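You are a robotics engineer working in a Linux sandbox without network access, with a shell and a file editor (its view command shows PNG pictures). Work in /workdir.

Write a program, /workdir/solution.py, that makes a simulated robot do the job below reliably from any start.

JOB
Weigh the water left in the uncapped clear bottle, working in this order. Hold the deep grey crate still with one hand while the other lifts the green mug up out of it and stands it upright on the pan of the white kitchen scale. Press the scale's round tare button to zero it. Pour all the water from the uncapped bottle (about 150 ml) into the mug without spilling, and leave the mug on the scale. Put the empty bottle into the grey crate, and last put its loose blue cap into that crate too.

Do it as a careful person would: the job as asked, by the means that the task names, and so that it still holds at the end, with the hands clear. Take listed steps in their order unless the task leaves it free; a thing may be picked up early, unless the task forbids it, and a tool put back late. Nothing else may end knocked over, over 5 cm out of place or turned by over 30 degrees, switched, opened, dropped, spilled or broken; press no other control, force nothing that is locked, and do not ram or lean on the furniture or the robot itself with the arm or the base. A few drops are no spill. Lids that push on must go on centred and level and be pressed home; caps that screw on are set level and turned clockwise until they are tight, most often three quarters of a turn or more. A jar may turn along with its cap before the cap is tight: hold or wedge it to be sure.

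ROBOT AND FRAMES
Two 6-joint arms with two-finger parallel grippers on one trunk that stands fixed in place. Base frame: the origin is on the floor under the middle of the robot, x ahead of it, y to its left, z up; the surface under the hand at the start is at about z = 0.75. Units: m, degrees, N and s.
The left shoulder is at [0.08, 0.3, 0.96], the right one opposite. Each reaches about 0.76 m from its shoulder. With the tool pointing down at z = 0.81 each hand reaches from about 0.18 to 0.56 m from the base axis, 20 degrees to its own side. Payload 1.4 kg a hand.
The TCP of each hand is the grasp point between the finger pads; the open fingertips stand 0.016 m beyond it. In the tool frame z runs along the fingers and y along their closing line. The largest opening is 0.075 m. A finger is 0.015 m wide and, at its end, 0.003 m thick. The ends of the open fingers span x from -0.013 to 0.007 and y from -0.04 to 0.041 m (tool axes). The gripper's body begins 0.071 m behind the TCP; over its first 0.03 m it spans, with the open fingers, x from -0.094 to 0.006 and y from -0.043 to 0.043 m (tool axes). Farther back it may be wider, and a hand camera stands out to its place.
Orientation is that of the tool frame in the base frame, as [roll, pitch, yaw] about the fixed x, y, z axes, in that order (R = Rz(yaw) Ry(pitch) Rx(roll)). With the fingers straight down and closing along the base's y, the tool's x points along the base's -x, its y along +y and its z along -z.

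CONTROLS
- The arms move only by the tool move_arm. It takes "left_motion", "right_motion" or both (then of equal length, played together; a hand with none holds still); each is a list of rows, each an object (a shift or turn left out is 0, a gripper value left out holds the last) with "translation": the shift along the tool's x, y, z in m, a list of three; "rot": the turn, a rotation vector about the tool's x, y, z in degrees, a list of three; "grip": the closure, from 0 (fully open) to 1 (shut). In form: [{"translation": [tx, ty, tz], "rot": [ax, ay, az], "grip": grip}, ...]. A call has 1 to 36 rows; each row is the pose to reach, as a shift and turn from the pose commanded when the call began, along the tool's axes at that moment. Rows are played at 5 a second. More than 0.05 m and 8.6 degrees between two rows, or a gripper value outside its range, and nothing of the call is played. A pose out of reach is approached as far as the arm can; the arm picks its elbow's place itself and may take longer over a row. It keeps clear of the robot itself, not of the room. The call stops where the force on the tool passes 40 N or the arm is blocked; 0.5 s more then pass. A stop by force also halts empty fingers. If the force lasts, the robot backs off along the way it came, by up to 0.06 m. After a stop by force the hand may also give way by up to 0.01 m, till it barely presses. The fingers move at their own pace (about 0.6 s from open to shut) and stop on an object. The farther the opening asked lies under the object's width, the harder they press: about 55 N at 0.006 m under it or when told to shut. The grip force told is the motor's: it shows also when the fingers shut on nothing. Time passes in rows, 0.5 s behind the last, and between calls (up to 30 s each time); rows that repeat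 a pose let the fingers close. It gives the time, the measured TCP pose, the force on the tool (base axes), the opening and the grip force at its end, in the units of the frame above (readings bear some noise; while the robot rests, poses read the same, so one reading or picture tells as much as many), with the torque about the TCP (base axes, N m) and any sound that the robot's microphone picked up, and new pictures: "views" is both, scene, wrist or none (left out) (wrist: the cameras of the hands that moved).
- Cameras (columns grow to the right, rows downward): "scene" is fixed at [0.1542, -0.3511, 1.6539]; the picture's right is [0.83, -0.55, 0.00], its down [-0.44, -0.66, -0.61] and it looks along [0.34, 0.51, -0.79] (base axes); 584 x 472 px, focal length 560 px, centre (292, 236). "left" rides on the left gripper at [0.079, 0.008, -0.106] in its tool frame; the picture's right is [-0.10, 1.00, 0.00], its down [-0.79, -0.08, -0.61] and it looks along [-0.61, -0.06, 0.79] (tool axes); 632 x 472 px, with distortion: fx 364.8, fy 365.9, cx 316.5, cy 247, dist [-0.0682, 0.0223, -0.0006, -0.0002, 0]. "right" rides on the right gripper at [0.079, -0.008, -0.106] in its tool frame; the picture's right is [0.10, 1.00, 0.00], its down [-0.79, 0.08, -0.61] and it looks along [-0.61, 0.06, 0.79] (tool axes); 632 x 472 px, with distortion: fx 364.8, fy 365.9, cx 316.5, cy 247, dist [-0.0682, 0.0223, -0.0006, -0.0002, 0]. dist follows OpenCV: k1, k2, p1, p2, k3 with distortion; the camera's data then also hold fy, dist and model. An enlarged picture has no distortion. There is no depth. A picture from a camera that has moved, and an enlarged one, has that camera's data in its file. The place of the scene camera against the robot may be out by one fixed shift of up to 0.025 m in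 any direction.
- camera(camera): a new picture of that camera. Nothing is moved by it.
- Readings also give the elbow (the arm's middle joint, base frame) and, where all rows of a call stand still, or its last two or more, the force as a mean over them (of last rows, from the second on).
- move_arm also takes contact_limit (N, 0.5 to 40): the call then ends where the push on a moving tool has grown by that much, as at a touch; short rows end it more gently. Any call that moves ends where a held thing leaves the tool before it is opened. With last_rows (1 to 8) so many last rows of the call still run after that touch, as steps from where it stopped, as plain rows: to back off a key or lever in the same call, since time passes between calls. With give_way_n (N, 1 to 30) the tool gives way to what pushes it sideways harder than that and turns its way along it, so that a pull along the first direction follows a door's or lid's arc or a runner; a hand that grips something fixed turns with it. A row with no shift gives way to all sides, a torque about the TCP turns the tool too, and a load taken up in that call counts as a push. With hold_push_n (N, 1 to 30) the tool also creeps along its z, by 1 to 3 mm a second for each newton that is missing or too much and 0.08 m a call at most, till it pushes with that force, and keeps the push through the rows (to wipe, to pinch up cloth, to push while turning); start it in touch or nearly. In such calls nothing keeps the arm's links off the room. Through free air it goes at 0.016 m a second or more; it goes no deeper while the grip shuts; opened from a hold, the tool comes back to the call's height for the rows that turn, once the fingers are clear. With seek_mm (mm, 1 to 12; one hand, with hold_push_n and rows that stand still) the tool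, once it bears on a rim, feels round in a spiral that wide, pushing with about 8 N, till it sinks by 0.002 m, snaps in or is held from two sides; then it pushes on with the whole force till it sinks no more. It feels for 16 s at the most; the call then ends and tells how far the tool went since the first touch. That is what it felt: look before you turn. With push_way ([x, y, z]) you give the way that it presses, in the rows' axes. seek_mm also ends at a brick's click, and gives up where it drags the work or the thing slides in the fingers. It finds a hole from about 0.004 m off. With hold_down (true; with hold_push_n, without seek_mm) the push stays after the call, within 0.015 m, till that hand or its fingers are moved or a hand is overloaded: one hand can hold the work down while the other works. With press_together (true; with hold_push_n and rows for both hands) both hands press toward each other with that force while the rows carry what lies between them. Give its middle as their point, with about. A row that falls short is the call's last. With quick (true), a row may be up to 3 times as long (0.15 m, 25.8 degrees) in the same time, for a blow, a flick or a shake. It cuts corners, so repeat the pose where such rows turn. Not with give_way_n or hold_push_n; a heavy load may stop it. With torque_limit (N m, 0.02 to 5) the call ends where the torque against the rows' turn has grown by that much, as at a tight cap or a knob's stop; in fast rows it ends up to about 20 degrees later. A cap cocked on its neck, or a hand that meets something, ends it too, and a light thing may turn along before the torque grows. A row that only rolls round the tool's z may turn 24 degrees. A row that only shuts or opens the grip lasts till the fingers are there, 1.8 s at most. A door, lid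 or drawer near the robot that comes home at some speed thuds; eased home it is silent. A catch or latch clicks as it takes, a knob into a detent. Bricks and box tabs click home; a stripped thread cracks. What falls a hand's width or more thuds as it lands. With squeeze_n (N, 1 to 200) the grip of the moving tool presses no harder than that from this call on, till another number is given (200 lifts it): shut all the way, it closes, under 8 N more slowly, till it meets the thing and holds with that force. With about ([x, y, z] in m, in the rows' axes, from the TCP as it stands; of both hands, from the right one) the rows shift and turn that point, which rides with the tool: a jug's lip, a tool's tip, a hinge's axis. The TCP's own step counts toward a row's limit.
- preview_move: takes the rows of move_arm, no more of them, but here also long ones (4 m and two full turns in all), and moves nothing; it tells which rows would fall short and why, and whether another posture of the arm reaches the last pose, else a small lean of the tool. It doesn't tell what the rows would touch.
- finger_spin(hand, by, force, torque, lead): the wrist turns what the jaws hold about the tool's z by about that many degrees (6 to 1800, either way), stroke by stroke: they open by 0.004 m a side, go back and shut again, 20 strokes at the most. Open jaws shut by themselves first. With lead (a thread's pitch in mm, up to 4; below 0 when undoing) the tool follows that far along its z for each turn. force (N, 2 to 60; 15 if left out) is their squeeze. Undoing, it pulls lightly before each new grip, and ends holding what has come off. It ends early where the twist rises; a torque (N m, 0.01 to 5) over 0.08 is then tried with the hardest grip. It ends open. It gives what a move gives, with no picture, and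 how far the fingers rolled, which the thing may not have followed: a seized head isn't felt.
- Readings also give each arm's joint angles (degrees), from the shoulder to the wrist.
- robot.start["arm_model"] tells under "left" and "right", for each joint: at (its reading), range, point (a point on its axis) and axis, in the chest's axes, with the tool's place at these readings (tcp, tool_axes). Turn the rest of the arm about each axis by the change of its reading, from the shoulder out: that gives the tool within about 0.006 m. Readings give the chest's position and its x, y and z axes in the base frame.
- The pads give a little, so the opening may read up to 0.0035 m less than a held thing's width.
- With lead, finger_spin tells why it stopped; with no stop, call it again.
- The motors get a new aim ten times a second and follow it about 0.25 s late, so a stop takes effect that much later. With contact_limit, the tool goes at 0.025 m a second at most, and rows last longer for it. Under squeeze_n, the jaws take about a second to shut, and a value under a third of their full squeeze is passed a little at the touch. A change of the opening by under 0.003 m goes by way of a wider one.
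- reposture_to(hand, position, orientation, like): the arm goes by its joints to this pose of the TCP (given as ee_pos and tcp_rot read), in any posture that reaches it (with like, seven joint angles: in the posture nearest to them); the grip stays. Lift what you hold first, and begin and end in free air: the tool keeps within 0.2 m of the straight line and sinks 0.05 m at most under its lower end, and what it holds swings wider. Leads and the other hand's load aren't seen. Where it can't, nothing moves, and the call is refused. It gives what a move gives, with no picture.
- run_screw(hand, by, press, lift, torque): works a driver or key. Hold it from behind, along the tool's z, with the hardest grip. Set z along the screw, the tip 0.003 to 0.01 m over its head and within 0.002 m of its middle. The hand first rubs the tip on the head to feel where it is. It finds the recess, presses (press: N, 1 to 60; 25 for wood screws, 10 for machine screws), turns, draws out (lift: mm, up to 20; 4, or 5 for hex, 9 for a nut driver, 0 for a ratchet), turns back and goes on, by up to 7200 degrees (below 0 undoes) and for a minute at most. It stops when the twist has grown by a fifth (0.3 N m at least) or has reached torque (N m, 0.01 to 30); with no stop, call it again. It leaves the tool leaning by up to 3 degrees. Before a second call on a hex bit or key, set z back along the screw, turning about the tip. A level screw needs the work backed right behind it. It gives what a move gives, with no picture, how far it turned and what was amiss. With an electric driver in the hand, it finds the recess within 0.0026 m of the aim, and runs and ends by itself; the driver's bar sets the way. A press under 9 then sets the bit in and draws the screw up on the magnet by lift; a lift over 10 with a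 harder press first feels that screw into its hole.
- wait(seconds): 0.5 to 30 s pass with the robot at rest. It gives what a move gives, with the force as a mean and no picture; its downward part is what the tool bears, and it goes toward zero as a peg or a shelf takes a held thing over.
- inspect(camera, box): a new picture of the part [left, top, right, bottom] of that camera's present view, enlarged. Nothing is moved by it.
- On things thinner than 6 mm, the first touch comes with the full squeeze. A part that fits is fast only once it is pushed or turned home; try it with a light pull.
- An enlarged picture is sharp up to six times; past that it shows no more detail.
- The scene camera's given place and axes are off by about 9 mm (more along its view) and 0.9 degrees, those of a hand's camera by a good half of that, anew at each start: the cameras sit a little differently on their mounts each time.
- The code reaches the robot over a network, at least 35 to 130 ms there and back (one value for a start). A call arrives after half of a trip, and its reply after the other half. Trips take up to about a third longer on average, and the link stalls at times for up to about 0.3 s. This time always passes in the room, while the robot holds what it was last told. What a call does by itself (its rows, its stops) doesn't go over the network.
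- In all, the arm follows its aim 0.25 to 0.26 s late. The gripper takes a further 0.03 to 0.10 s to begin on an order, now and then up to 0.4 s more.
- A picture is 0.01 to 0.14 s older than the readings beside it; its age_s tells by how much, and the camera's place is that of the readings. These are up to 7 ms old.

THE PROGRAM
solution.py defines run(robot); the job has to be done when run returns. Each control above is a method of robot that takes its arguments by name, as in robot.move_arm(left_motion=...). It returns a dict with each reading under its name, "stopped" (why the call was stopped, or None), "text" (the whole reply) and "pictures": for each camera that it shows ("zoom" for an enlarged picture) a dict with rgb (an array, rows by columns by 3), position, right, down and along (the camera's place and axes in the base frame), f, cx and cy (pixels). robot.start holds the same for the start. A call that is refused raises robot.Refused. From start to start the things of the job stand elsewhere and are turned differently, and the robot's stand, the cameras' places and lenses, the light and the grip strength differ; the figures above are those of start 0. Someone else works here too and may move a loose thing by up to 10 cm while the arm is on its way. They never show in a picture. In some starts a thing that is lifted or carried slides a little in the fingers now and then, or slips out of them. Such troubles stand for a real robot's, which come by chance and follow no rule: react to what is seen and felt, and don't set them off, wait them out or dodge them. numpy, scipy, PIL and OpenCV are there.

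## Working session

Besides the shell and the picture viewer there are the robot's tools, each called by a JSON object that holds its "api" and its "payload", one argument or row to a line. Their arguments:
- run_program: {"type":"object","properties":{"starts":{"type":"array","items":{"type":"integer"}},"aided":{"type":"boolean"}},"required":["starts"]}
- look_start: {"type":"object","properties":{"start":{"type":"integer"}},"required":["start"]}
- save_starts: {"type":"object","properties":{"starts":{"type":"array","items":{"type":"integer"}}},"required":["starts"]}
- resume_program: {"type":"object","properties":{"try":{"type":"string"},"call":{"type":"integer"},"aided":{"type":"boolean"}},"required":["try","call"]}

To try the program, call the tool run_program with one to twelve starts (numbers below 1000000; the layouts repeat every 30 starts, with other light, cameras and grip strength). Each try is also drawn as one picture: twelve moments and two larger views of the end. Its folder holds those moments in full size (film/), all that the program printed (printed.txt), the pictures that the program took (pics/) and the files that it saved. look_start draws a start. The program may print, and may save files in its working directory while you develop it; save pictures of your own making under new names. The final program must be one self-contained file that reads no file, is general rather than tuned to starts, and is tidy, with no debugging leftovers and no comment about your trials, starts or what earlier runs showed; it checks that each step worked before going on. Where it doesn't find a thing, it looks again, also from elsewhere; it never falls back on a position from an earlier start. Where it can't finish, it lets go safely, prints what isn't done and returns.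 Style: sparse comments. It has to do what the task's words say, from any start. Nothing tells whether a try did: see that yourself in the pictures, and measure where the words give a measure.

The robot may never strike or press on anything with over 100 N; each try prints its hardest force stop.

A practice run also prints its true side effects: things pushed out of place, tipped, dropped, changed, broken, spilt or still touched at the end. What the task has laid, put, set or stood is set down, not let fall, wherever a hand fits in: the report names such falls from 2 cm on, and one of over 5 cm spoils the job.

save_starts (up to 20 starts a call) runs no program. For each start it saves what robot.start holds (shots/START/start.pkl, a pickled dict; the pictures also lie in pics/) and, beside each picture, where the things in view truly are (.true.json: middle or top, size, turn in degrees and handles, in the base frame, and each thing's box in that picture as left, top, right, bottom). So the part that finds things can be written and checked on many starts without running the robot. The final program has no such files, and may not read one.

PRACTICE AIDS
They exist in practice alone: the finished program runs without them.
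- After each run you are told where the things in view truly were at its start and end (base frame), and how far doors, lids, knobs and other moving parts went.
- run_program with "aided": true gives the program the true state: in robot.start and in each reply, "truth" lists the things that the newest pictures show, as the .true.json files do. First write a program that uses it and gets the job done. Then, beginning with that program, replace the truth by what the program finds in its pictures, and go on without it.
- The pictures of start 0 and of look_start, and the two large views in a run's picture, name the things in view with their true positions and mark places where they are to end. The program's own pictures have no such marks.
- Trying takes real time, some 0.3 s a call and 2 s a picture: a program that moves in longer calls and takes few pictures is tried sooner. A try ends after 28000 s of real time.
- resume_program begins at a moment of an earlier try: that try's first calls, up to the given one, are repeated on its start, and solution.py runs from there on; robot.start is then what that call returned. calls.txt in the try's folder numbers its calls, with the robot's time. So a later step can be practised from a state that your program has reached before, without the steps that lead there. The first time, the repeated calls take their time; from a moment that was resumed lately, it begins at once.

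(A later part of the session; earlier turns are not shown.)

```bash
cd /workdir; cat src/c_find.py src/d_space.py
```

```text
# ---------------------------------------------------------------- finding things
# A model lists pairs of points on a thing, the first of which shows more of a layer than the second by about
# the given contrast; under a negative contrast they differ either way.
# Round things are given with x toward the camera; side is the angle from there to their outline.

def arc(radius, height, angles):
    return vec(radius * cos(angles), radius * sin(angles), height)


def rectangle(centre, half, count):
    """Points on the sides of a level rectangle and the outward directions there."""
    along, side = grid(np.linspace(-0.75, 0.75, count), np.arange(0, 360, 90))
    outward = arc(1, 0, side)
    return centre + (outward + arc(along, 0, side + 90)) * [*half, 0], outward


def across(points, direction, gap):
    return points + gap * direction, points - gap * direction


def flanks(radius, heights, side, gap):
    """Pairs just inside and just outside a round thing's outline."""
    angle, index = grid((-side, side), np.arange(len(heights)))
    radius = np.broadcast_to(radius, len(heights))[index]
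    return arc(radius - gap, heights[index], angle), arc(radius + gap, heights[index], angle)


NEAR, FAR, ROUND = np.linspace(-60, 60, 8), np.linspace(120, 240, 8), np.arange(0, 360, 30)


def crate_model(gap, side):
    holes = vec(*grid(*[(np.arange(n) - (n - 1) / 2) * pitch for n, pitch in zip(HOLE_COUNT, HOLE_PITCH)]), CRATE_FLOOR)
    inward = arc(1, 0, np.r_[0:40, 2:42] * 90)
    rim, outward = rectangle(UP * CRATE_HEIGHT, CRATE_HALF - CRATE_WALL / 2, 12)
    beyond, within = across(rim - UP * gap, outward, CRATE_WALL / 2 + gap)
    return [("warm", 0.1, *across(np.r_[holes, holes] - inward * HOLE_SIZE / 2, inward, gap)),
            ("light", 0.2, rim - outward * 0.003, within), ("warm", 0.1, beyond, rim)]


def scale_model(gap, side):
    return [("light", 0.2, *across(*rectangle(DISPLAY, DISPLAY_HALF, 4), gap)),
            ("light", 0.5, *across(BUTTON + arc(BUTTON_RADIUS, 0, ROUND), arc(1, 0, ROUND), min(gap, 0.005))),
            ("warm", 0.1, *across(*rectangle(UP * SCALE_HEIGHT, SCALE_HALF, 4), gap))]


def mug_model(gap, side):
    lip, heights, all_round = MUG_RADIUS - 0.0022, np.linspace(0.03, 0.08, 4), np.arange(0, 360, 15)
    return [("green", 0.2, flanks(MUG_RADIUS, heights, side / 2, 0)[0], flanks(MUG_RADIUS + 0.002, heights, side, gap)[1]),
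            ("green", 0.2, arc(MUG_RADIUS, MUG_HEIGHT - 0.002 - gap, NEAR), arc(MUG_RADIUS - gap, MUG_HEIGHT, NEAR)),
            ("light", 0.3, arc(lip, MUG_HEIGHT, 1.4 * NEAR), arc(lip + 0.002 + gap, MUG_HEIGHT, 1.4 * NEAR)),
            ("light", 0.3, arc(lip, MUG_HEIGHT, all_round), arc(lip - 0.002 - gap, MUG_HEIGHT, all_round))]


def handle_model(gap, side):
    angle, flank = grid(np.linspace(-65, 65, 9), (-1, 1))
    bow = vec(MUG_RADIUS + 0.033 * cos(angle), 0, 0.052 + 0.03 * sin(angle))
    return [("green", 0.25, bow, bow + vec(0, flank * 0.014, 0)), ("green", 0.25, bow, bow + vec(0.014 * cos(angle), 0, 0))]


def neck_model(gap, side):
    radius, heights = NECK_RADIUS + 0.001, NECK_RING + np.array([-0.001, 0.0, 0.001])
    blue = arc(radius, NECK_RING, NEAR)
    return [("blue", 0.2, blue, blue + UP * (0.003 + gap)), ("blue", 0.2, blue, blue - UP * (0.002 + gap)),
            ("blue", 0.2, flanks(radius, heights, side, 0.001)[0], flanks(radius + 0.001, heights, side, gap)[1])]


def label_model(gap, side):
    band, line = arc(BOTTLE_RADIUS, LABEL_FOOT + 0.002, NEAR), arc(BOTTLE_RADIUS, LABEL_TOP, NEAR)
    outline = flanks(BOTTLE_RADIUS, np.linspace(LABEL_FOOT + 0.008, LABEL_TOP - 0.004, 6), side, gap)
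    return [("blue", 0.3, band, band - UP * (0.002 + gap)), ("blue", 0.3, line, line + UP * (0.001 + gap)),
            ("warm", 0.3, line - UP * (0.001 + gap), line), ("light", 0.3, line - UP * (0.001 + gap), line),
            ("light", -0.2, *outline), ("lime", -0.2, *outline), *neck_model(gap, side)]


def cap_model(gap, side):
    top, wide = CAP_HEIGHT - 0.0015, np.linspace(100, 260, 12)
    return [("light", 0.5, *flanks(CAP_RADIUS, np.array([0.003, 0.008]), side, gap)[::-1]),
            ("light", 0.5, arc(CAP_RADIUS + gap, 0, NEAR), arc(CAP_RADIUS, gap, NEAR)),
            ("blue", 0.4, *across(arc(CAP_RADIUS - 0.0012, top, wide), -arc(1, 0, wide), gap)),
            ("blue", 0.4, arc(0.006, top, NEAR), arc(CAP_RADIUS + 0.004 + gap, 0, NEAR))]


@dataclass
class Kind:
    """How a thing is sought: its radius if it is round, the search's step, the least score and the point to turn about."""
    model: callable
    radius: float
    step: float
    least: float
    pivot: np.ndarray
    yaws: tuple = (0,)


def likeness(model, radius, view, pos, rot, gap):
    """For a batch of poses, from -1 to 1: how well the view agrees with the model; hidden pairs count as 0."""
    side = 90
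    if radius:
        eye = apply(transposed(rot), view.camera.pos - pos)
        rot = rot @ about("z", bearing(eye))
        side = np.degrees(np.arccos(min(radius / np.median(norm(eye[:, :2])), 0.9)))
    origin, axes = np.float32(view.camera.local(pos)), np.float32(view.camera.rot.T @ rot)
    agreement = []
    for layer, contrast, *pair in model(gap, side):
        more, less = (view.sample(layer, origin[:, None] + np.float32(points) @ transposed(axes)) for points in pair)
        step = np.tanh((more - less) / contrast)
        agreement.append(np.nan_to_num(step if contrast > 0 else 1.5 * abs(step) - 0.5))
    return np.hstack(agreement).mean(1)


def best_pose(kind, views, pos, rot, gap):
    """The best of a batch of poses, scored by the view that agrees second best, and its index."""
    rot = np.broadcast_to(rot, (len(pos), 3, 3))
    scores = np.array([likeness(kind.model, kind.radius, view, pos, rot, gap) for view in views])
    best = scores.sum(0).argmax()
    return Thing(pos[best], rot[best], np.sort(scores[:, best])[-2:][0]), best


def refine(kind, views, thing, shifts, turns=()):
    """Pattern search along the given shifts and turns (rows of vectors), in ever finer steps."""
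    moves = np.array(list(product((0, -1, 1), repeat=len(shifts) + len(turns))))
    for size in (1, 0.5, 0.25, 0.125):
        for _ in range(8):
            rot = turn(size * moves[:, len(shifts):] @ np.reshape(turns, (-1, 3))) @ thing.rot
            pos = thing.at(kind.pivot) + size * moves[:, :len(shifts)] @ shifts - rot @ kind.pivot
            thing, best = best_pose(kind, views, pos, rot, max(norm(shifts[0]) * size, 0.0015))
            if best == 0:
                break
    return thing


def search(kind, views, guess, reach, floor):
    """The best place for an upright thing within reach of a guess; floor gives the height of what it stands on."""
    x, y, yaw = grid(*[np.arange(-reach, reach, kind.step * 1.2)] * 2, kind.yaws)
    rot = about("z", guess.yaw + yaw)
    pos = guess.pos + vec(x, y, 0) + kind.pivot - rot @ kind.pivot
    pos[:, 2] = floor(pos)
    found = [best_pose(kind, views, pos[i:i + 8000], rot[i:i + 8000], kind.step)[0] for i in range(0, len(pos), 8000)]
    thing = best_pose(kind, views, np.array([t.pos for t in found]), np.array([t.rot for t in found]), kind.step)[0]
    return refine(kind, views, thing, np.eye(3)[:2] * kind.step, [] if kind.radius else [UP * 2])


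def nearby(kind, view, thing):
    """The best match close to where a thing should show, across the line of sight."""
    sight = unit(thing.at(kind.pivot) - view.camera.pos)
    sideways = unit(np.cross(sight, UP))
    shifts = np.array([sideways, np.cross(sight, sideways)]) * 0.002
    found = best_pose(kind, [view], thing.pos + vec(*grid(*[np.arange(-4, 5)] * 2)) @ shifts, thing.rot, 0.002)[0]
    return refine(kind, [view], found, shifts)


def handle_yaw(mug, views):
    rot = about("z", np.arange(0, 360, 4.0))
    pos = np.tile(mug.pos, (len(rot), 1))
    return rot[sum(likeness(handle_model, 0, view, pos, rot, 0) for view in views).argmax()]


def imprint(view, bottle):
    """A kind whose model is the pattern of edges that the view shows on the bottle's label."""
    heights = np.arange(LABEL_FOOT - 0.002, LABEL_TOP + 0.003, 0.0005)
    height, angle = grid(heights, bearing(bottle.local(view.camera.pos)) + np.arange(-60, 60, 1.5))
    points, ways = arc(BOTTLE_RADIUS, height, angle), np.array([arc(1, 0, angle + 90), arc(0, 1, angle)])
    ahead, behind = (view.sample("light", view.camera.local(bottle.at(side))) for side in across(points, ways, 0.0007))
    slope = (np.nan_to_num(ahead - behind)[..., None] * ways).sum(0)
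    strength = norm(slope).reshape(len(heights), -1)
    peaks = ((strength == cv2.dilate(strength, np.ones((5, 5)))) & (strength > 0.2)).ravel()
    if peaks.sum() < 20:
        raise Failure("the bottle's label does not show between the fingers")
    pairs = lambda gap, side: [("light", 0.2, *across(points[peaks], unit(slope[peaks]), gap / 2))]
    return Kind(pairs, 0, 0.002, 0.4, bottle.local(view.hand[0]))


def track(kind, view, bottle):
    """Where a held bottle is now: it can slide and spin and, if that fits clearly better, swing between the fingers."""
    closing, axis = view.hand[1][:, 1], bottle.rot[:, 2]
    slide, depth, angle = grid(np.arange(-0.044, 0.03, 0.002), np.arange(-0.009, 0.01, 0.003), np.arange(-39, 40, 3))
    fits = []
    for turns in (np.array([axis]), np.array([closing, axis])):
        rot = turn(angle[:, None] * turns[0]) @ bottle.rot
        pos = view.hand[0] + depth[:, None] * np.cross(closing, axis) - apply(rot, kind.pivot - vec(0, 0, slide))
        found = best_pose(kind, [view], pos, rot, 0.0024)[0]
        fits.append(refine(kind, [view], found, view.hand[1].T * kind.step, 2 * turns))
    return fits[int(fits[1].score > fits[0].score + 0.08)]


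KINDS = {"crate": Kind(crate_model, 0, 0.007, 0.25, np.zeros(3), range(-16, 17, 4)),
         "scale": Kind(scale_model, 0, 0.006, 0.35, DISPLAY, range(-30, 31, 15)),
         "mug": Kind(mug_model, MUG_RADIUS, 0.005, 0.5, UP * 0.08),
         "bottle": Kind(neck_model, BOTTLE_RADIUS, 0.004, 0.56, UP * NECK_RING),
         "cap": Kind(cap_model, CAP_RADIUS, 0.006, 0.48, UP * 0.007)}
LABEL = Kind(label_model, BOTTLE_RADIUS, 0.004, 0.62, UP * 0.1)

DIGITS = np.array([[[mark == "#" for mark in part] for part in row.split()] for row in """\
.####. ..##.. .####. .####. ...##. .##### .####. ###### .####. .####.
##..## ####.. ##..## ##..## ..###. .#.... ##..## ....## ##..## ##..##
##..## ..##.. ....## ....## ..###. ##.... ##.... ...##. ##..## ##..##
##..## ..##.. ....## ...##. .#.##. #####. #####. ...##. .####. ##..##
##..## ..##.. ...##. ..###. .#.##. ##..## ##..## ..##.. .####. ##..##
##..## ..##.. ..##.. ....## #..##. ....## ##..## ..##.. ##..## .#####
##..## ..##.. .##... ....## ###### ....## ##..## .##... ##..## ....##
##..## ..##.. ##.... ##..## ...##. ##..## ##..## .##... ##..## ##..##
.####. ###### ###### .####. ...##. .####. .####. .##... .####. .####.""".splitlines()]).swapaxes(0, 1).reshape(10, -1)


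def grams_shown(view, scale):
    """The number on the scale's display, or None if it can't be read."""
    up, left = np.meshgrid(np.linspace(1, -1, 96), np.linspace(1, -1, 236), indexing="ij")
    light = view.sample("light", view.camera.local(scale.at(DISPLAY + vec(up, left, 0) * [*DISPLAY_HALF, 0])))
    if np.isnan(light).any():
        return None
    ink = cv2.morphologyEx(light, cv2.MORPH_BLACKHAT, np.ones((25, 25), np.uint8))
    dark = np.uint8(ink > 0.55 * cv2.dilate(ink, np.ones((61, 41), np.uint8)).clip(0.3))
    signs = sorted((x, y, w, h) for x, y, w, h, _ in cv2.connectedComponentsWithStats(dark)[2][1:] if h > 40 and w > 20)
    if len(signs) < 2 or signs[-1][1] < signs[-2][1] + 6 or abs(signs[0][0] + signs[-1][0] + signs[-1][2] - 236) > 24:
        return None
    number = 0
    for x, y, w, h in signs[:-1]:
        sign = cv2.resize(np.float32(dark[y:y + h, x:x + w]), (6, 9), interpolation=cv2.INTER_AREA)
        agreement = np.corrcoef(sign.ravel(), DIGITS)[0, 1:]
        if agreement.max() < 0.6 or w > h:
            return None
        number = 10 * number + int(agreement.argmax())
    return number


# ---------------------------------------------------------------- free space

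def solid(across, along):
    """Signed distance to a solid from the signed distances to its bounds in two perpendicular directions."""
    return np.hypot(np.maximum(across, 0), np.maximum(along, 0)) + np.minimum(np.maximum(across, along), 0)


def to_rectangle(p, half):
    return solid(abs(p[..., 0]) - half[0], abs(p[..., 1]) - half[1])


def inside(crate, points):
    return to_rectangle(crate.local(points), CRATE_HALF - CRATE_WALL) < 0


def to_crate(p):
    return solid(abs(to_rectangle(p, CRATE_HALF - CRATE_WALL / 2)) - CRATE_WALL / 2, p[..., 2] - CRATE_HEIGHT)


def to_scale(p):
    return solid(to_rectangle(p, SCALE_HALF), p[..., 2] - SCALE_HEIGHT)


def to_mug(p):
    handle = solid(to_rectangle(p - [0.04, 0, 0], (0.038, 0.008)), p[..., 2] - 0.088)
    return np.minimum(solid(norm(p[..., :2]) - MUG_RADIUS, p[..., 2] - MUG_HEIGHT), handle)


def bottle_radius(height):
    return np.interp(height, (SHOULDER, NECK_FOOT), (BOTTLE_RADIUS, NECK_RADIUS))


def to_bottle(p):
    return solid(norm(p[..., :2]) - bottle_radius(p[..., 2] - 0.008), p[..., 2] - BOTTLE_HEIGHT)


def to_cap(p):
    return solid(norm(p[..., :2]) - CAP_RADIUS, p[..., 2] - CAP_HEIGHT)


def ring(radius, height, count):
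    angles = np.arange(count) * 360 / count
    return vec(radius * cos(angles), radius * sin(angles), height)


def balls(centres, radius):
    return np.c_[centres, np.broadcast_to(radius, len(centres))]


DISTANCE = {"crate": to_crate, "scale": to_scale, "mug": to_mug, "bottle": to_bottle, "cap": to_cap}
LOAD_BALLS = {
    "mug": np.r_[balls(ring(0.03, 0.01, 6), 0.012), [(0, 0, 0.05, 0.041), (0.058, 0, 0.04, 0.022), (0.058, 0, 0.068, 0.022)]],
    "bottle": np.r_[balls(ring(0.023, 0.009, 6), 0.011), balls(vec(0, 0, (0.04, 0.075, 0.11, 0.14)), 0.034),
                    [(0, 0, 0.175, 0.022), (0, 0, 0.202, 0.017)]],
    "cap": balls(ring(0.01, 0.0065, 4), 0.0075)}
FINGER_BALLS = np.array([(0.003, 0.002, 0.013, 0.003), (-0.009, 0.002, 0.013, 0.003), (0, 0.005, -0.005, 0.007),
                         (-0.026, 0.005, -0.005, 0.007), (-0.003, 0.01, -0.028, 0.011), (-0.046, 0.01, -0.028, 0.011),
                         (-0.008, 0.016, -0.053, 0.016), (-0.044, 0.016, -0.053, 0.016), (-0.079, 0.016, -0.055, 0.016)])
PALM_BALLS = balls(vec(*grid((-0.014, -0.074), (-0.026, 0.026)), -0.084), 0.023)
WRIST_BALLS = np.array([(-0.044, 0, -0.115, 0.034), (-0.044, 0, -0.166, 0.038), (0.022, 0, -0.125, 0.018),
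                        (0.055, 0, -0.125, 0.016), (0.086, 0, -0.118, 0.025)])
LINK_BALLS = [balls(vec(0, 0, (0.07, 0.13, 0.19)), 0.045),
              balls(vec((0, 0.06, 0.11, 0.155, 0.2), 0, (0, 0.05, 0.06, 0.06, 0.06)), (0.05, 0.04, 0.036, 0.036, 0.036)),
              balls(vec((0, 0.03, 0.074), 0, (0, 0.04, 0.048)), (0.042, 0.03, 0.036))]


def arm_balls(arm, q, guard=False):
    """Centres and radii of balls that cover an arm, its fingers and palm first, and what it carries.

    With guard: the room that the robot itself keeps free round the arm, going by the motor angles alone.
    """
    finger = FINGER_BALLS + [0, arm.width / 2, 0, 0]
    hand = [finger, finger * [1, -1, 1, 1], PALM_BALLS, WRIST_BALLS]
    if arm.load and not guard:
        load = LOAD_BALLS[arm.grip.name]
        hand.append(balls(arm.load.at(load[:, :3]), load[:, 3]))
    parts = [np.concatenate(hand), *[link + [0, 0, 0, 0.01 * guard] for link in LINK_BALLS]]
    frames = arm.chain.frames(q) if guard else arm.frames(q)
    centres = [pos[..., None, :] + part[:, :3] @ transposed(rot) for (pos, rot), part in zip(frames, parts)]
    return np.concatenate(centres, -2), np.concatenate(parts)[:, 3]


def to_balls(points, centres, radii):
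    squares = (points ** 2).sum(-1)[..., None] - 2 * points @ centres.reshape(-1, 3).T + (centres ** 2).sum(-1).ravel()
    return (np.sqrt(abs(squares)) - np.broadcast_to(radii, centres.shape[:-1]).ravel()).min(-1)


class Space:
    """What one arm has to keep clear of: the table, the robot, and the things that stand about."""

    def __init__(self, arm, other, things, touch=()):
        """Fingers and palm may touch what touch names. The other arm's angles may be a whole path."""
        self.arm, self.things, self.touch = arm, things, touch
        self.other, self.guard = arm_balls(other, other.q), arm_balls(other, other.q, guard=True)

    def distances(self, points):
        distances = {name: DISTANCE[name](thing.local(points)) for name, thing in self.things.items()}
        distances["floor"] = points[..., 2] - TABLE - CRATE_FLOOR * inside(self.things["crate"], points)
        distances["trunk"] = np.minimum(solid(points[..., 0] - 0.16, points[..., 2] - 0.89), norm(points[..., :2]) - 0.06)
        return {**distances, "arm": to_balls(points, *self.other) - 0.006}

    def gaps(self, q):
        """The arm's least distance from each obstacle."""
        centres, radii = arm_balls(self.arm, q)
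        distances = self.distances(centres)
        for name in distances.keys() & self.touch:
            distances[name][..., :2 * len(FINGER_BALLS) + len(PALM_BALLS)] = 1
        gaps = (np.array(list(distances.values())) - radii).min(-1)
        centres, radii = arm_balls(self.arm, q, guard=True)
        return np.r_[gaps, [(to_balls(centres, *self.guard) - radii).min(-1) - self.arm.berth]]

    def clearance(self, q):
        return self.gaps(q).min(0)

    def in_sight(self, eyes, target, name):
        """For each eye, whether nothing but the named thing comes near its line to target."""
        distances = self.distances(np.linspace(eyes, target, 40))
        return np.min([d for key, d in distances.items() if key not in (name, "floor")], axis=(0, 1)) > 0.018

    def merit(self, places, rot):
        """For each candidate: 1 if its poses leave ample room to joints and things, down to -inf if too little."""
        q = self.arm.solve(np.array(places), rot)
        slack = self.arm.chain.slack(q).min(0)
        merit, able = np.full(len(slack), -np.inf), slack > 3
        gaps = self.gaps(q[:, able]).min(1)
        lack = np.maximum(1 - np.r_[gaps / 0.028, [slack[able] / 13]], 0)
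        merit[able] = np.where(gaps.min(0) > 0.002, 1 - 2 * (lack ** 2).sum(0), -np.inf)
        return merit

    def route(self, goal, margin=0.03):
        """A smooth path of motor angles from the present ones to goal."""
        arm, start = self.arm, self.arm.q
        s = np.linspace(0, 1, 33)[:, None]
        line, bends = start + s * (goal - start), np.hstack([3 * s * (1 - s) ** 2, 3 * s ** 2 * (1 - s)])
        ends = line[[0, -1]]
        end_room, end_slack = self.clearance(ends), min(5, arm.chain.slack(ends).min())
        end_places = arm.pose(ends)[0]

        def judge(paths):
            pos, rot = arm.pose(paths)
            wanted = np.minimum((end_room - 0.001 + 0.2 * norm(pos[..., None, :] - end_places)).min(-1), margin)
            lack = np.maximum(wanted - self.clearance(paths), 0) + np.maximum(end_slack - arm.chain.slack(paths), 0) / 200
            if arm.load:
                upright = (rot @ arm.load.rot[:, 2])[..., 2]
                lack += np.maximum(np.minimum(cos(25), upright[..., [0, -1]].min(-1, keepdims=True)) - upright, 0) / 10
            length = (norm(np.diff(paths, axis=-2)) / 200 + norm(np.diff(pos, axis=-2))).sum(-1)
            return lack.max(-1), length + 40 * lack.max(-1) + 4 * lack.sum(-1)

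        if judge(line)[0] < 0.002:
            return line
        rng = np.random.default_rng(0)
        for spread in (15, 25, 40):
            mean, deviation = np.zeros((2, 6)), np.full((2, 6), spread)
            for _ in range(12):
                tries = np.r_[mean + deviation * rng.normal(size=(90, 2, 6)), [mean]]
                lack, cost = judge(line + bends @ tries)
                best = cost.argsort()[:12]
                mean, deviation = tries[best].mean(0), 0.6 * tries[best].std(0) + 0.4 * deviation
            path = line + bends @ tries[best[0]]
            if lack[best[0]] < 0.01 and self.clearance(path).min() > min(0.008, end_room.min() - 0.002):
                return path
        raise Failure(f"the {arm.name} arm finds no free way")
```

```bash
cd /workdir; cat src/e_grips.py src/f_rig.py; cat dev/parts/logger.py
```

```text
# ---------------------------------------------------------------- grips
# Each function lists candidates: the TCP's offset from the thing, the tool's axes, and a cost.

def crate_rim(crate):
    """Along either wall at the near right corner, so far from it that the inner finger passes over the other wall."""
    spare, tilt, wall = grid((0, 0.01, 0.025), (60, 68, 73, 77, 80), (0, 1))
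    corner = 0.02 + 0.011 * sin(tilt) / cos(tilt) + spare
    local = vec(corner * wall, corner * (1 - wall), CRATE_HEIGHT - 0.005) - [*(CRATE_HALF - CRATE_WALL / 2), 0]
    return local @ crate.rot.T, aim(crate.yaw + 90 * (1 - wall), tilt), tilt / 100 + 0.1 * (spare == 0)


def mug_rim(mug):
    heading, tilt, side = grid(np.arange(-90, 71, 10), np.arange(5, 56, 5), (-90, 90))
    by_handle = np.maximum(70 - abs(wrap(heading + side - mug.yaw)), 0)
    return arc(MUG_RADIUS - 0.004, MUG_HEIGHT - 0.012, heading + side), aim(heading, tilt), by_handle / 30 + np.maximum(tilt - 25, 8 * (25 - tilt)) / 500


def bottle_body(bottle):
    heading, tilt, height = grid(np.arange(-40, 111, 10), np.arange(60, 86, 5), (0.085, 0.095, 0.105, 0.12))
    return arc(0.002, height, heading), aim(heading, tilt), height * 12 - 1 + abs(tilt - 80) / 150


def bottle_neck(bottle):
    heading, tilt = grid(np.arange(-40, 111, 10), np.arange(30, 71, 5))
    return arc(-0.004, NECK_RING, heading), aim(heading, tilt), abs(tilt - 55) / 150


def fingertip(rot):
    """From the TCP to the lowest part of the shut fingers' end."""
    corners = vec(*grid((-0.009, 0.006), (-0.002, 0.002)), 0.016) @ transposed(rot)
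    weights = np.exp(-corners[..., 2:] / 0.001)
    middle = (corners * weights).sum(-2) / weights.sum(-2)
    return vec(middle[..., 0], middle[..., 1], corners[..., 2].min(-1))


def cap_sides(cap):
    heading, tilt = grid(np.arange(-110, 111, 10), np.arange(0, 46, 5))
    rot = aim(heading, tilt)
    return arc(-0.005, 0.002, heading) - fingertip(rot), rot, tilt / 100


def tare_button(scale):
    heading, tilt, roll = grid(np.arange(-110, 111, 10), np.arange(10, 61, 10), np.arange(-90, 91, 30))
    rot = aim(heading, tilt, roll)
    return scale.rot @ BUTTON - fingertip(rot), rot, tilt / 200 + abs(roll) / 600


def pouring(lip, heading, spin, tilts):
    """Poses of a bottle that is tipped toward heading with its lower lip over a point; the steeper, the lower."""
    rot = about("z", heading) @ about("y", tilts) @ about("z", spin)
    mouth = about("z", heading) @ about("y", tilts) @ [NECK_RADIUS, 0, BOTTLE_HEIGHT]
    height = np.interp(tilts, (40, 60, 72, 90, 130), (0.115, 0.065, 0.042, 0.026, 0.022))
    return lip + arc(-0.017, height, heading) - mouth, rot


@dataclass
class Grip:
    name: str
    candidates: callable
    close_up: Kind
    opening: float
    force: float = 0
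    widths: tuple = ()
    touch: tuple = ()

    def back(self, rot):
        """The way out of the grip: off a rim mostly upward, otherwise back along the fingers."""
        if self.name in ("crate", "mug"):
            return UP * 0.06 - unit(rot[..., 2] * [1, 1, 0]) * (0.025 if self.name == "mug" else 0)
        return rot[..., 2] * -0.075


CRATE_RIM = Grip("crate", crate_rim, KINDS["crate"], 0.046, 25, (0.003, 0.025), ("crate",))
MUG_RIM = Grip("mug", mug_rim, KINDS["mug"], 0.04, 40, (0.002, 0.02), ("mug",))
TARE = Grip("scale", tare_button, KINDS["scale"], 0.0, touch=("scale", "floor"))
BOTTLE_BODY = Grip("bottle", bottle_body, LABEL, OPENING, 45, (0.055, 0.068), ("bottle",))
BOTTLE_NECK = Grip("bottle", bottle_neck, KINDS["bottle"], 0.06, 25, (0.02, 0.04), ("bottle",))
CAP_SIDES = Grip("cap", cap_sides, KINDS["cap"], 0.056, 20, (0.024, 0.035), ("cap", "floor"))


# ---------------------------------------------------------------- moving

class Rig:
    """Moves the arms along paths of motor angles, making up for the friction and softness of the joints."""
    FRICTION = np.array([0.18, 0.45, 0.35, 0.3, 0.32, 0.25])

    def __init__(self, robot):
        self.robot = robot
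        self.arms = self.left, self.right = Arm("left", robot.start), Arm("right", robot.start)

    def call(self, control, **options):
        self.reply = getattr(self.robot, control)(**options)
        for arm in self.arms:
            arm.read(self.reply)
        return self.reply

    def timed(self, paths, speed):
        """The paths resampled to rows that start and end gently."""
        lengths = {}
        for arm, path in paths.items():
            pos, rot = arm.pose(path)
            steps = np.maximum(norm(np.diff(pos, axis=0)) / 0.022, norm(turn_of(transposed(rot[:-1]) @ rot[1:])) / 4.2)
            lengths[arm] = np.r_[0, np.cumsum(steps + 1e-9)]
        count = int(max(length[-1] for length in lengths.values()) / speed) + 2
        share = 0.5 - 0.5 * cos(180 * np.arange(1, count + 1) / count)
        return {arm: np.array([np.interp(share * lengths[arm][-1], lengths[arm], joint) for joint in path.T]).T
                for arm, path in paths.items()}

    def play(self, paths, speed=1.0, **options):
        """Follows the paths together and tells why the move was stopped, if it was."""
        commands = {}
        for arm, steps in self.timed(paths, speed).items():
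            commands[arm] = []
            for before, q in zip([paths[arm][0], *steps], steps):
                arm.lead = np.clip(arm.lead + 4 * (q - before), -self.FRICTION, self.FRICTION)
                commands[arm].append(np.clip(q + arm.lead + arm.trim, arm.chain.low + 1, arm.chain.high - 1))
            commands[arm].append(commands[arm][-1])
        for first in range(0, len(steps) + 1, 36):
            for arm, angles in commands.items():
                origin = Thing(*arm.chain.pose(arm.command))
                pos, rot = arm.chain.pose(np.array(angles[first:first + 36]))
                options[arm.name + "_motion"] = [{"translation": shift.tolist(), "rot": spin.tolist()}
                                                 for shift, spin in zip(origin.local(pos), turn_of(origin.rot.T @ rot))]
                arm.command = angles[first:first + 36][-1]
            reply = self.call("move_arm", **options)
            stop = reply["stopped"] or next((reply[key] for key in reply if "out of reach" in key), None)
            if stop:
                for arm in paths:
                    arm.lead, arm.command = np.zeros(6), arm.q + arm.trim
                    arm.berth = 0.012 if "other arm" in stop else arm.berth
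                return stop
        return None

    def follow(self, paths, speed=1.0):
        """Follows paths through free air."""
        stop = self.play(paths, speed)
        if stop:
            raise Failure(f"a move was stopped: {stop}")
        for arm, path in paths.items():
            arm.trim = np.clip(arm.trim + 0.3 * (path[-1] - arm.q), -3, 3)

    def line(self, arm, pos, rot=None):
        start, axes = arm.pose(arm.q)
        s = np.linspace(0, 1, 13)[:, None]
        spin = np.zeros(3) if rot is None else turn_of(rot @ axes.T)
        path = arm.solve(start + s * (pos - start), turn(s * spin) @ axes)
        return path + (1 - s) * (arm.q - path[0])

    def settle(self, arm, pos, rot, within=0.0015):
        goal = arm.solve(pos, rot)
        for _ in range(4):
            now, axes = arm.pose(arm.q)
            if norm(now - pos) < within and norm(turn_of(axes.T @ rot)) < 1:
                return
            arm.trim = np.clip(arm.trim + 0.7 * (goal - arm.q), -3, 3)
            self.play({arm: np.array([arm.q, goal])})

    def fingers(self, arm, width, force=200):
        row = {"grip": float(np.clip(1 - width / OPENING, 0, 1))}
        self.call("move_arm", **{arm.name + "_motion": [row] * 3}, squeeze_n=force)

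    def look(self, arm):
        return View(self.robot.camera(camera=arm.name)["pictures"][arm.name], arm)

    def zoom(self, arm, points):
        """An enlarged picture round the points, or None if they are out of the camera's view."""
        view = View(self.robot.start["pictures"][arm.name], arm)
        pixels = view.project(points)
        low, high = pixels.min(0).astype(int), pixels.max(0).astype(int)
        if low.min() < 0 or (high >= view.rgb.shape[1::-1]).any():
            return None
        return View(self.robot.inspect(camera=arm.name, box=[*low.tolist(), *high.tolist()])["pictures"]["zoom"], arm)

import pickle as _pickle
class _Log:
    def __init__(self, robot):
        self._r = robot; self.start = robot.start; self.Refused = robot.Refused
        self._f = open("log.pkl", "wb"); self._n = 0
        self._put("start", {}, robot.start)
    def _put(self, name, kw, reply):
        r = dict(reply)
        if r.get("pictures"):
            r["pictures"] = {c: {**p, "rgb": cv2.imencode(".png", p["rgb"])[1]} for c, p in r["pictures"].items()}
        _pickle.dump((name, kw, r), self._f); self._f.flush()
    def __getattr__(self, name):
        def call(**kw):
            reply = getattr(self._r, name)(**kw)
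            self._n += 1
            self._put(name, kw, reply)
            return reply
        return call
_run = run
def run(robot):
    _run(_Log(robot))

_TRUTH = {}
_tf = None
def _desc(rot):
    z = rot[:, 2]; return f"h{bearing(-rot[:,0]+z):.0f} t{np.degrees(np.arccos(-z[2])):.0f}"
def _note(self, *a):
    global _tf
    _tf = _tf or open("trace.txt", "w")
    print(self.robot._n, *a, file=_tf, flush=True)
def _true(name):
    t = _TRUTH.get({"crate": "spare crate", "scale": "kitchen scale", "mug": "mug", "bottle": "water bottle", "cap": "lid"}[name])
    if not t or "centre" not in t: return None
    p = vec(*t["centre"][:2], t["foot_top_z"][0])
    if name == "mug": p = p + arc(-0.019, 0, t["yaw"])
    return p
_put0 = _Log._put
def _put1(self, name, kw, reply):
    if reply.get("truth"):
        _TRUTH.clear(); _TRUTH.update({t["name"]: t for t in reply["truth"]})
    _put0(self, name, kw, reply)
_Log._put = _put1
def _wrap(name, show):
    f = getattr(Job, name, None)
    if f is None: return
    def g(self, *a, **k):
        try: r = f(self, *a, **k)
        except Failure as e:
            if not getattr(e, "noted", 0): _note(self, "FAILURE in", name, e); e.noted = 1
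            raise
        s = show(self, r, *a, **k)
        if s: _note(self, name, s)
        return r
    setattr(Job, name, g)
def _mm(v): return np.round(np.asarray(v) * 1000).astype(int).tolist()
_wrap("spot", lambda s, r, name, views, *a, **k: f"{name} {bool(r)} {_mm(s.things[name].pos)} s{s.things[name].score:.2f} n{len(views)}" + (f" err{_mm(s.things[name].pos - _true(name))}" if _true(name) is not None else ""))
_wrap("choose", lambda s, r, arm, grip, *a: f"{arm.name} {grip.candidates.__name__} {_desc(r[1])} {_mm(r[0] - s.things[grip.name].pos)}")
_wrap("take", lambda s, r, arm, *a: f"w{arm.width*1000:.1f} f{arm.squeeze}")
_wrap("press_down", lambda s, r, arm, pos, rot, *a: f"{_desc(rot)} off{_mm(arm.pose(arm.q)[0] - pos)} cmd{_mm(arm.pose(arm.command - arm.trim - arm.lead)[0] - pos)} F{s.reply[arm.name + '_ft_force']}")
_wrap("play", lambda s, r, *a, **k: r and f"STOP {r}")
for _n in ("travel", "find", "put", "pick", "pour", "tare", "work"): _wrap(_n, lambda *a, **k: None)
_wrap("confirm", lambda s, r, arm, name, *a: f"{name} {bool(r)} s{s.things[name].score:.2f}" + (f" err{_mm(s.things[name].pos - _true(name))}" if _true(name) is not None else ""))
def _load(s, r, arm):
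    th = arm.load.carried_to(*arm.pose()); n = arm.grip.name
    t = _TRUTH.get({"mug": "mug", "bottle": "water bottle", "cap": "lid"}[n])
    c = {"mug": [.019, 0, .0475], "bottle": [0, 0, .1065], "cap": [0, 0, .0065]}[n]
    return f"{n} w{arm.width*1000:.1f} s{arm.load.score:.2f} lean{th.lean:.0f}" + (f" true{t['tilt']} err{_mm(th.at(c) - t['centre'])}" if t else "")
_wrap("check_load", _load)
def _save(self, tag):
    d = {k: v for k, v in self.__dict__.items() if k not in ("robot", "reply", "label", "steps")}
    import io
    class P(_pickle.Pickler):
        def reducer_override(self, o):
            if isinstance(o, type) and o.__name__ in ("Arm", "Chain", "Thing"): return eval, (o.__name__,)
            if type(o).__name__ in ("Arm", "Chain", "Thing"): return dict, ({"_cls": type(o).__name__, **o.__dict__},)
            if type(o).__name__ == "Grip": return str, ("GRIP:" + next(k for k, v in globals().items() if v is o),)
            return NotImplemented
    with open(f"state_{tag}_{self.robot._n}.pkl", "wb") as f: P(f).dump(d)
def _restore(robot, path):
    memo = {}
    def back(o):
        if isinstance(o, dict) and "_cls" in o:
            if id(o) not in memo:
                memo[id(o)] = x = object.__new__(globals()[o["_cls"]]); x.__dict__.update({k: back(v) for k, v in o.items() if k != "_cls"})
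            return memo[id(o)]
        if isinstance(o, dict): return {k: back(v) for k, v in o.items()}
        if isinstance(o, (list, tuple)): return type(o)(back(v) for v in o)
        if isinstance(o, str) and o.startswith("GRIP:"): return globals()[o[5:]]
        return o
    j = object.__new__(Job); _i = Handler.__init__; Handler.__init__ = lambda *a: None; Job.__init__(j, robot); Handler.__init__ = _i
    j.__dict__.update(back(_pickle.load(open(path, "rb")))); j.robot = robot
    return j
for _n in ("orient", "stand_mug", "tare", "pour", "stow_bottle"): _wrap(_n, lambda s, *a, _n=_n, **k: _save(s, _n))
_wrap("free", lambda s, r, arm: arm.name)
_wrap("abandon", lambda s, r, arm: arm.name)
_g0 = grams_shown
_ZOOMS = []
def grams_shown(view, scale):
    r = _g0(view, scale); _ZOOMS.append(r); return r
_wrap("read_display", lambda s, r, arm: (str(_ZOOMS), _ZOOMS.clear())[0])
```

```bash
cd /workdir; cat src/g_hands.py
```

```text
# ---------------------------------------------------------------- handling things

class Handler(Rig):
    """Keeps track of where the things stand, and looks at, picks up and sets down one of them."""
    # Poses of the left hand, mirrored for the right: x, y, z, heading, tilt, roll.
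    SURVEY = [(0.41, 0.36, 1.04, -55, 33, 0), (0.34, 0.28, 1.04, 0, 15, 0), (0.23, 0.27, 1.05, -35, 27, -45),
              (0.22, 0.24, 1.04, -15, 18, -10), (0.48, 0.21, 1.06, -35, 25, -75), (0.37, 0.20, 1.05, 35, 25, 75),
              (0.41, 0.15, 1.05, -50, 28, 75), (0.25, 0.16, 1.12, -30, 30, -5), (0.32, 0.11, 1.04, 30, 28, 0),
              (0.37, 0.08, 1.04, -15, 25, -5)]
    REST = (0.28, 0.33, 1.06, -30, 22, 0)

    def __init__(self, robot):
        super().__init__(robot)
        self.things, self.label = {}, None

    def lookout(self, arm, x, y, z, heading, tilt, roll):
        return arm.solve(vec(x, y * arm.side, z), aim(heading * arm.side, tilt, roll * arm.side))

    def resting(self, arm):
        return arm.but(q=self.lookout(arm, *self.REST))

    def other(self, arm):
        return self.right if arm.side > 0 else self.left

    def space(self, arm, touch=(), other=None):
        things = {name: thing for name, thing in self.things.items() if not arm.load or name != arm.grip.name}
        return Space(arm, other or self.other(arm), things, touch)

    def travel(self, arm, goal):
        if abs(goal - arm.q).max() > 1.5:
            self.follow({arm: self.space(arm).route(goal)}, 0.8 if arm.load else 1.0)

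    def rest(self, arm):
        self.travel(arm, self.resting(arm).q)

    def slide(self, arm, pos, rot=None, speed=0.5):
        self.follow({arm: self.line(arm, pos, rot)}, speed)

    def rise(self, arm):
        """Takes a low hand straight up."""
        pos, rot = arm.pose(arm.q)
        if pos[2] < TABLE + 0.25:
            top = vec(pos[0], pos[1], TABLE + 0.28)
            self.play({arm: self.line(arm, top, arm.within_wrist(top, rot))}, 0.7)

    def ease(self, arm):
        """Turns single joints a little, so long as that takes the arm out of a tight spot."""
        for _ in range(3):
            tries = arm.q + 2 * np.r_[np.zeros((1, 6)), np.eye(6), -np.eye(6)]
            best = norm(np.minimum(self.space(arm).gaps(tries).T - 0.02, 0)).argmin()
            if best:
                self.play({arm: tries[[0, best]]}, 0.5)

    def survey(self):
        views = []
        for poses in zip(self.SURVEY[::-1], self.SURVEY):
            self.follow({arm: np.linspace(arm.q, self.lookout(arm, *pose), 13) for arm, pose in zip(self.arms, poses)})
            views += [self.look(arm) for arm in self.arms]
        return views

    def lift(self, pos):
        """How far a thing that stands at pos has to rise to be free."""
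        return UP * np.where(inside(self.things["crate"], pos), CRATE_HEIGHT + 0.01, 0.05)[..., None]

    def floor(self, pos):
        """The height of the surface that a small thing stands on at pos."""
        on_scale = to_rectangle(self.things["scale"].local(pos), SCALE_HALF) < 0
        return TABLE + SCALE_HEIGHT * on_scale + CRATE_FLOOR * inside(self.things["crate"], pos)

    def spot(self, name, views, reach):
        """Seeks a thing in the views, around where it was last known to be."""
        kind = KINDS[name]
        found = search(kind, views, self.things[name], reach, self.floor if kind.radius else lambda pos: TABLE)
        if name == "mug":
            found.rot = handle_yaw(found, views)
        if found.score > kind.least:
            self.things[name] = found
        return found.score > kind.least

    def confirm(self, arm, name, kind=None):
        """Whether the hand's camera shows a thing close to where it should be."""
        kind, view, thing = kind or KINDS[name], self.look(arm), self.things[name]
        if name == "crate":
            return norm(search(kind, [view], thing, 0.11, lambda pos: TABLE).pos - thing.pos) < 0.015
        found = nearby(kind, view, thing)
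        if found.score > 0.8 * kind.least:
            self.things[name] = found
        return found.score > 0.8 * kind.least

    def viewpoints(self, arm, name, other=None):
        """Motor angles from which the arm's camera shows a thing, the best first, each from another side."""
        target, space = self.things[name].at(KINDS[name].pivot), self.space(arm, other=other)
        distances = (0.44, 0.5) if name == "crate" else (0.34, 0.41, 0.48)
        heading, tilt, roll, distance = grid(np.arange(-90, 91, 15), np.arange(0, 41, 10), (-60, 0, 60), distances)
        rot = aim(heading, tilt, roll)
        eye = target - distance[:, None] * (rot @ vec(-sin(19), 0, cos(19)))
        pos, side, steepness = eye - rot @ arm.camera.pos, bearing(eye - target), unit(eye - target)[:, 2]
        merit = space.merit([pos], rot) + steepness - distance - norm(pos - arm.pose()[0])
        merit -= 2 * ~space.in_sight(eye, target, name)
        merit[pos[:, 2] < TABLE + 0.26] = -np.inf
        for _ in range(4):
            best = merit.argmax()
            if merit[best] > -np.inf:
                yield arm.solve(pos[best], rot[best])
            merit[abs(wrap(side - side[best])) < 30] = -np.inf

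    def find(self, arm, name, reach=0.13):
        """Looks at a thing from above, from ever other sides, till two views agree on it."""
        self.rise(arm)
        views = []
        for q in self.viewpoints(arm, name):
            self.travel(arm, q)
            views.append(self.look(arm))
            if len(views) > 1 and self.spot(name, views, reach):
                return
        raise Failure(f"the {name} is not to be seen")

    def grips(self, arm, grip, thing=None, other=None):
        """The candidates for a grip: poses and merits."""
        thing = thing or self.things[grip.name]
        offset, rot, cost = grip.candidates(thing)
        pos, back = thing.pos + offset, grip.back(rot)
        space = self.space(arm.but(width=grip.opening), grip.touch, other)
        space.things[grip.name] = thing
        top = pos + (self.lift(thing.pos) if grip.name in LOAD_BALLS else back)
        axes = np.array([rot, rot, rot, arm.within_wrist(top, rot)])
        return pos, rot, space.merit([pos, pos + back / 2, pos + back, top], axes) - cost

    def choose(self, arm, grip, onward):
        """The best grip, given the merit of what follows from it."""
        pos, rot, merit = self.grips(arm, grip)
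        best, most = None, -np.inf
        for i in np.argsort(-merit):
            if merit[i] + 1 <= most:
                break
            total = merit[i] + onward(pos[i], rot[i])
            if total > most:
                best, most = i, total
        if best is None:
            raise Failure(f"the {arm.name} hand has no way to the {grip.name}")
        return pos[best], rot[best]

    def approach(self, arm, grip, onward):
        """Brings the hand to the start of its way in, with the thing in fresh view, and tells the pose of the grip."""
        self.fingers(arm, grip.opening)
        watcher, steady = self.other(arm) if grip is CRATE_RIM else arm, False
        for _ in range(4):
            pos, rot = self.choose(arm, grip, onward)
            before = self.things[grip.name].pos
            self.travel(arm, arm.solve(pos + grip.back(rot), rot))
            if self.confirm(watcher, grip.name, grip.close_up) or steady:
                arm.grip = grip
                return pos + self.things[grip.name].pos - before, rot
            self.find(watcher, grip.name)
            if watcher is not arm:
                self.rest(watcher)
            steady = norm(self.things[grip.name].pos - before) < 0.006
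        raise Failure(f"the {grip.name} does not stay in one place")

    def take(self, arm, grip, onward):
        """Closes the fingers on a thing and tells where it is in the hand."""
        pos, rot = self.approach(arm, grip, onward)
        self.settle(arm, pos + grip.back(rot), rot, 0.0025)
        self.slide(arm, pos, rot, 0.4)
        self.settle(arm, pos, rot)
        held = self.things[grip.name].seen_from(*arm.pose())
        self.fingers(arm, 0, grip.force)
        if not grip.widths[0] < arm.width < grip.widths[1]:
            raise Failure(f"the fingers missed the {grip.name}")
        return held

    def pick(self, arm, grip, onward):
        """Takes and lifts a thing; onward gives the merit of what follows for a place of it in the hand."""
        held = self.take(arm, grip, lambda pos, rot: onward(self.things[grip.name].seen_from(pos, rot)))
        if grip is BOTTLE_BODY:
            self.label = imprint(self.look(arm), held.carried_to(*arm.pose()))
        arm.load = held
        pos, rot = arm.pose(arm.q)
        top = pos + self.lift(self.things.pop(grip.name).pos)
        self.slide(arm, top, arm.within_wrist(top, rot))
        self.check_load(arm)

    def check_load(self, arm):
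        """Makes sure that the fingers still hold their thing, and tells whether its place in them is known."""
        if arm.width < EMPTY:
            raise Failure(f"the {arm.grip.name} has slipped out")
        view = self.look(arm)
        if arm.grip is BOTTLE_BODY:
            bottle = track(self.label, view, arm.load.carried_to(*view.hand))
            if bottle.score < self.label.least:
                return False
            arm.load = bottle.seen_from(*view.hand)
        return True

    def let_go(self, arm):
        """Opens the fingers and backs out of the grip."""
        if arm.grip:
            grip, (pos, rot) = arm.grip, arm.pose(arm.q)
            if arm.load:
                thing = arm.load.carried_to(pos, rot)
                self.things[grip.name] = Thing(vec(*thing.pos[:2], self.floor(thing.pos)), about("z", thing.yaw))
            arm.grip = arm.load = None
            self.fingers(arm, grip.opening)
            self.play({arm: self.line(arm, pos + grip.back(rot))}, 0.5)

    def placings(self, arm, grip, held, spots, other=None):
        """The candidates for standing a held thing on one of the spots (x, y, z, cost): poses and merits."""
        index, yaw = grid(np.arange(len(spots)), np.arange(0, 360, 10))
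        rot = about("z", yaw) @ held.rot.T
        pos = spots[index, :3] - rot @ held.pos
        space = self.space(arm.but(width=grip.opening, grip=grip, load=held), grip.touch, other)
        top = pos + self.lift(spots[index, :3])
        merit = space.merit([pos + UP * 0.03, top], np.array([rot, arm.within_wrist(top, rot)]))
        space.arm.load = None
        return pos, rot, merit + space.merit([pos, pos + grip.back(rot)], rot) - 1 - spots[index, 3]

    def press_down(self, arm, pos, rot, lag):
        """Lowers the hand to pos and, if need be, past it, till it lags behind its aim by that much."""
        self.slide(arm, pos + UP * 0.015, rot, 0.4)
        self.settle(arm, pos + UP * 0.015, rot, 0.002)
        steps = pos + UP * np.arange(0.015, -0.03, -0.004)[:, None]
        for above, below in zip(steps, steps[1:]):
            if self.play({arm: arm.solve(np.array([above, below]), rot)}) or arm.pose(arm.q)[0][2] - below[2] > lag:
                return
        raise Failure(f"the {arm.name} hand meets nothing where it should")

    def put(self, arm, spots):
        grip = arm.grip
        for _ in range(3):
            held = arm.load
            pos, rot, merit = self.placings(arm, grip, held, spots)
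            best = merit.argmax()
            if merit[best] == -np.inf:
                raise Failure(f"there is no room to set the {grip.name} down")
            place = held.carried_to(pos[best], rot[best])
            top = pos[best] + self.lift(place.pos)
            self.travel(arm, arm.solve(top, arm.within_wrist(top, rot[best])))
            self.check_load(arm)
            if norm(arm.load.pos - held.pos) < 0.008:
                break
        rot = place.rot @ arm.load.rot.T
        self.press_down(arm, place.pos - rot @ arm.load.pos, rot, 0.004)
        self.let_go(arm)
        if not self.confirm(arm, grip.name, grip.close_up):
            self.find(arm, grip.name)
```

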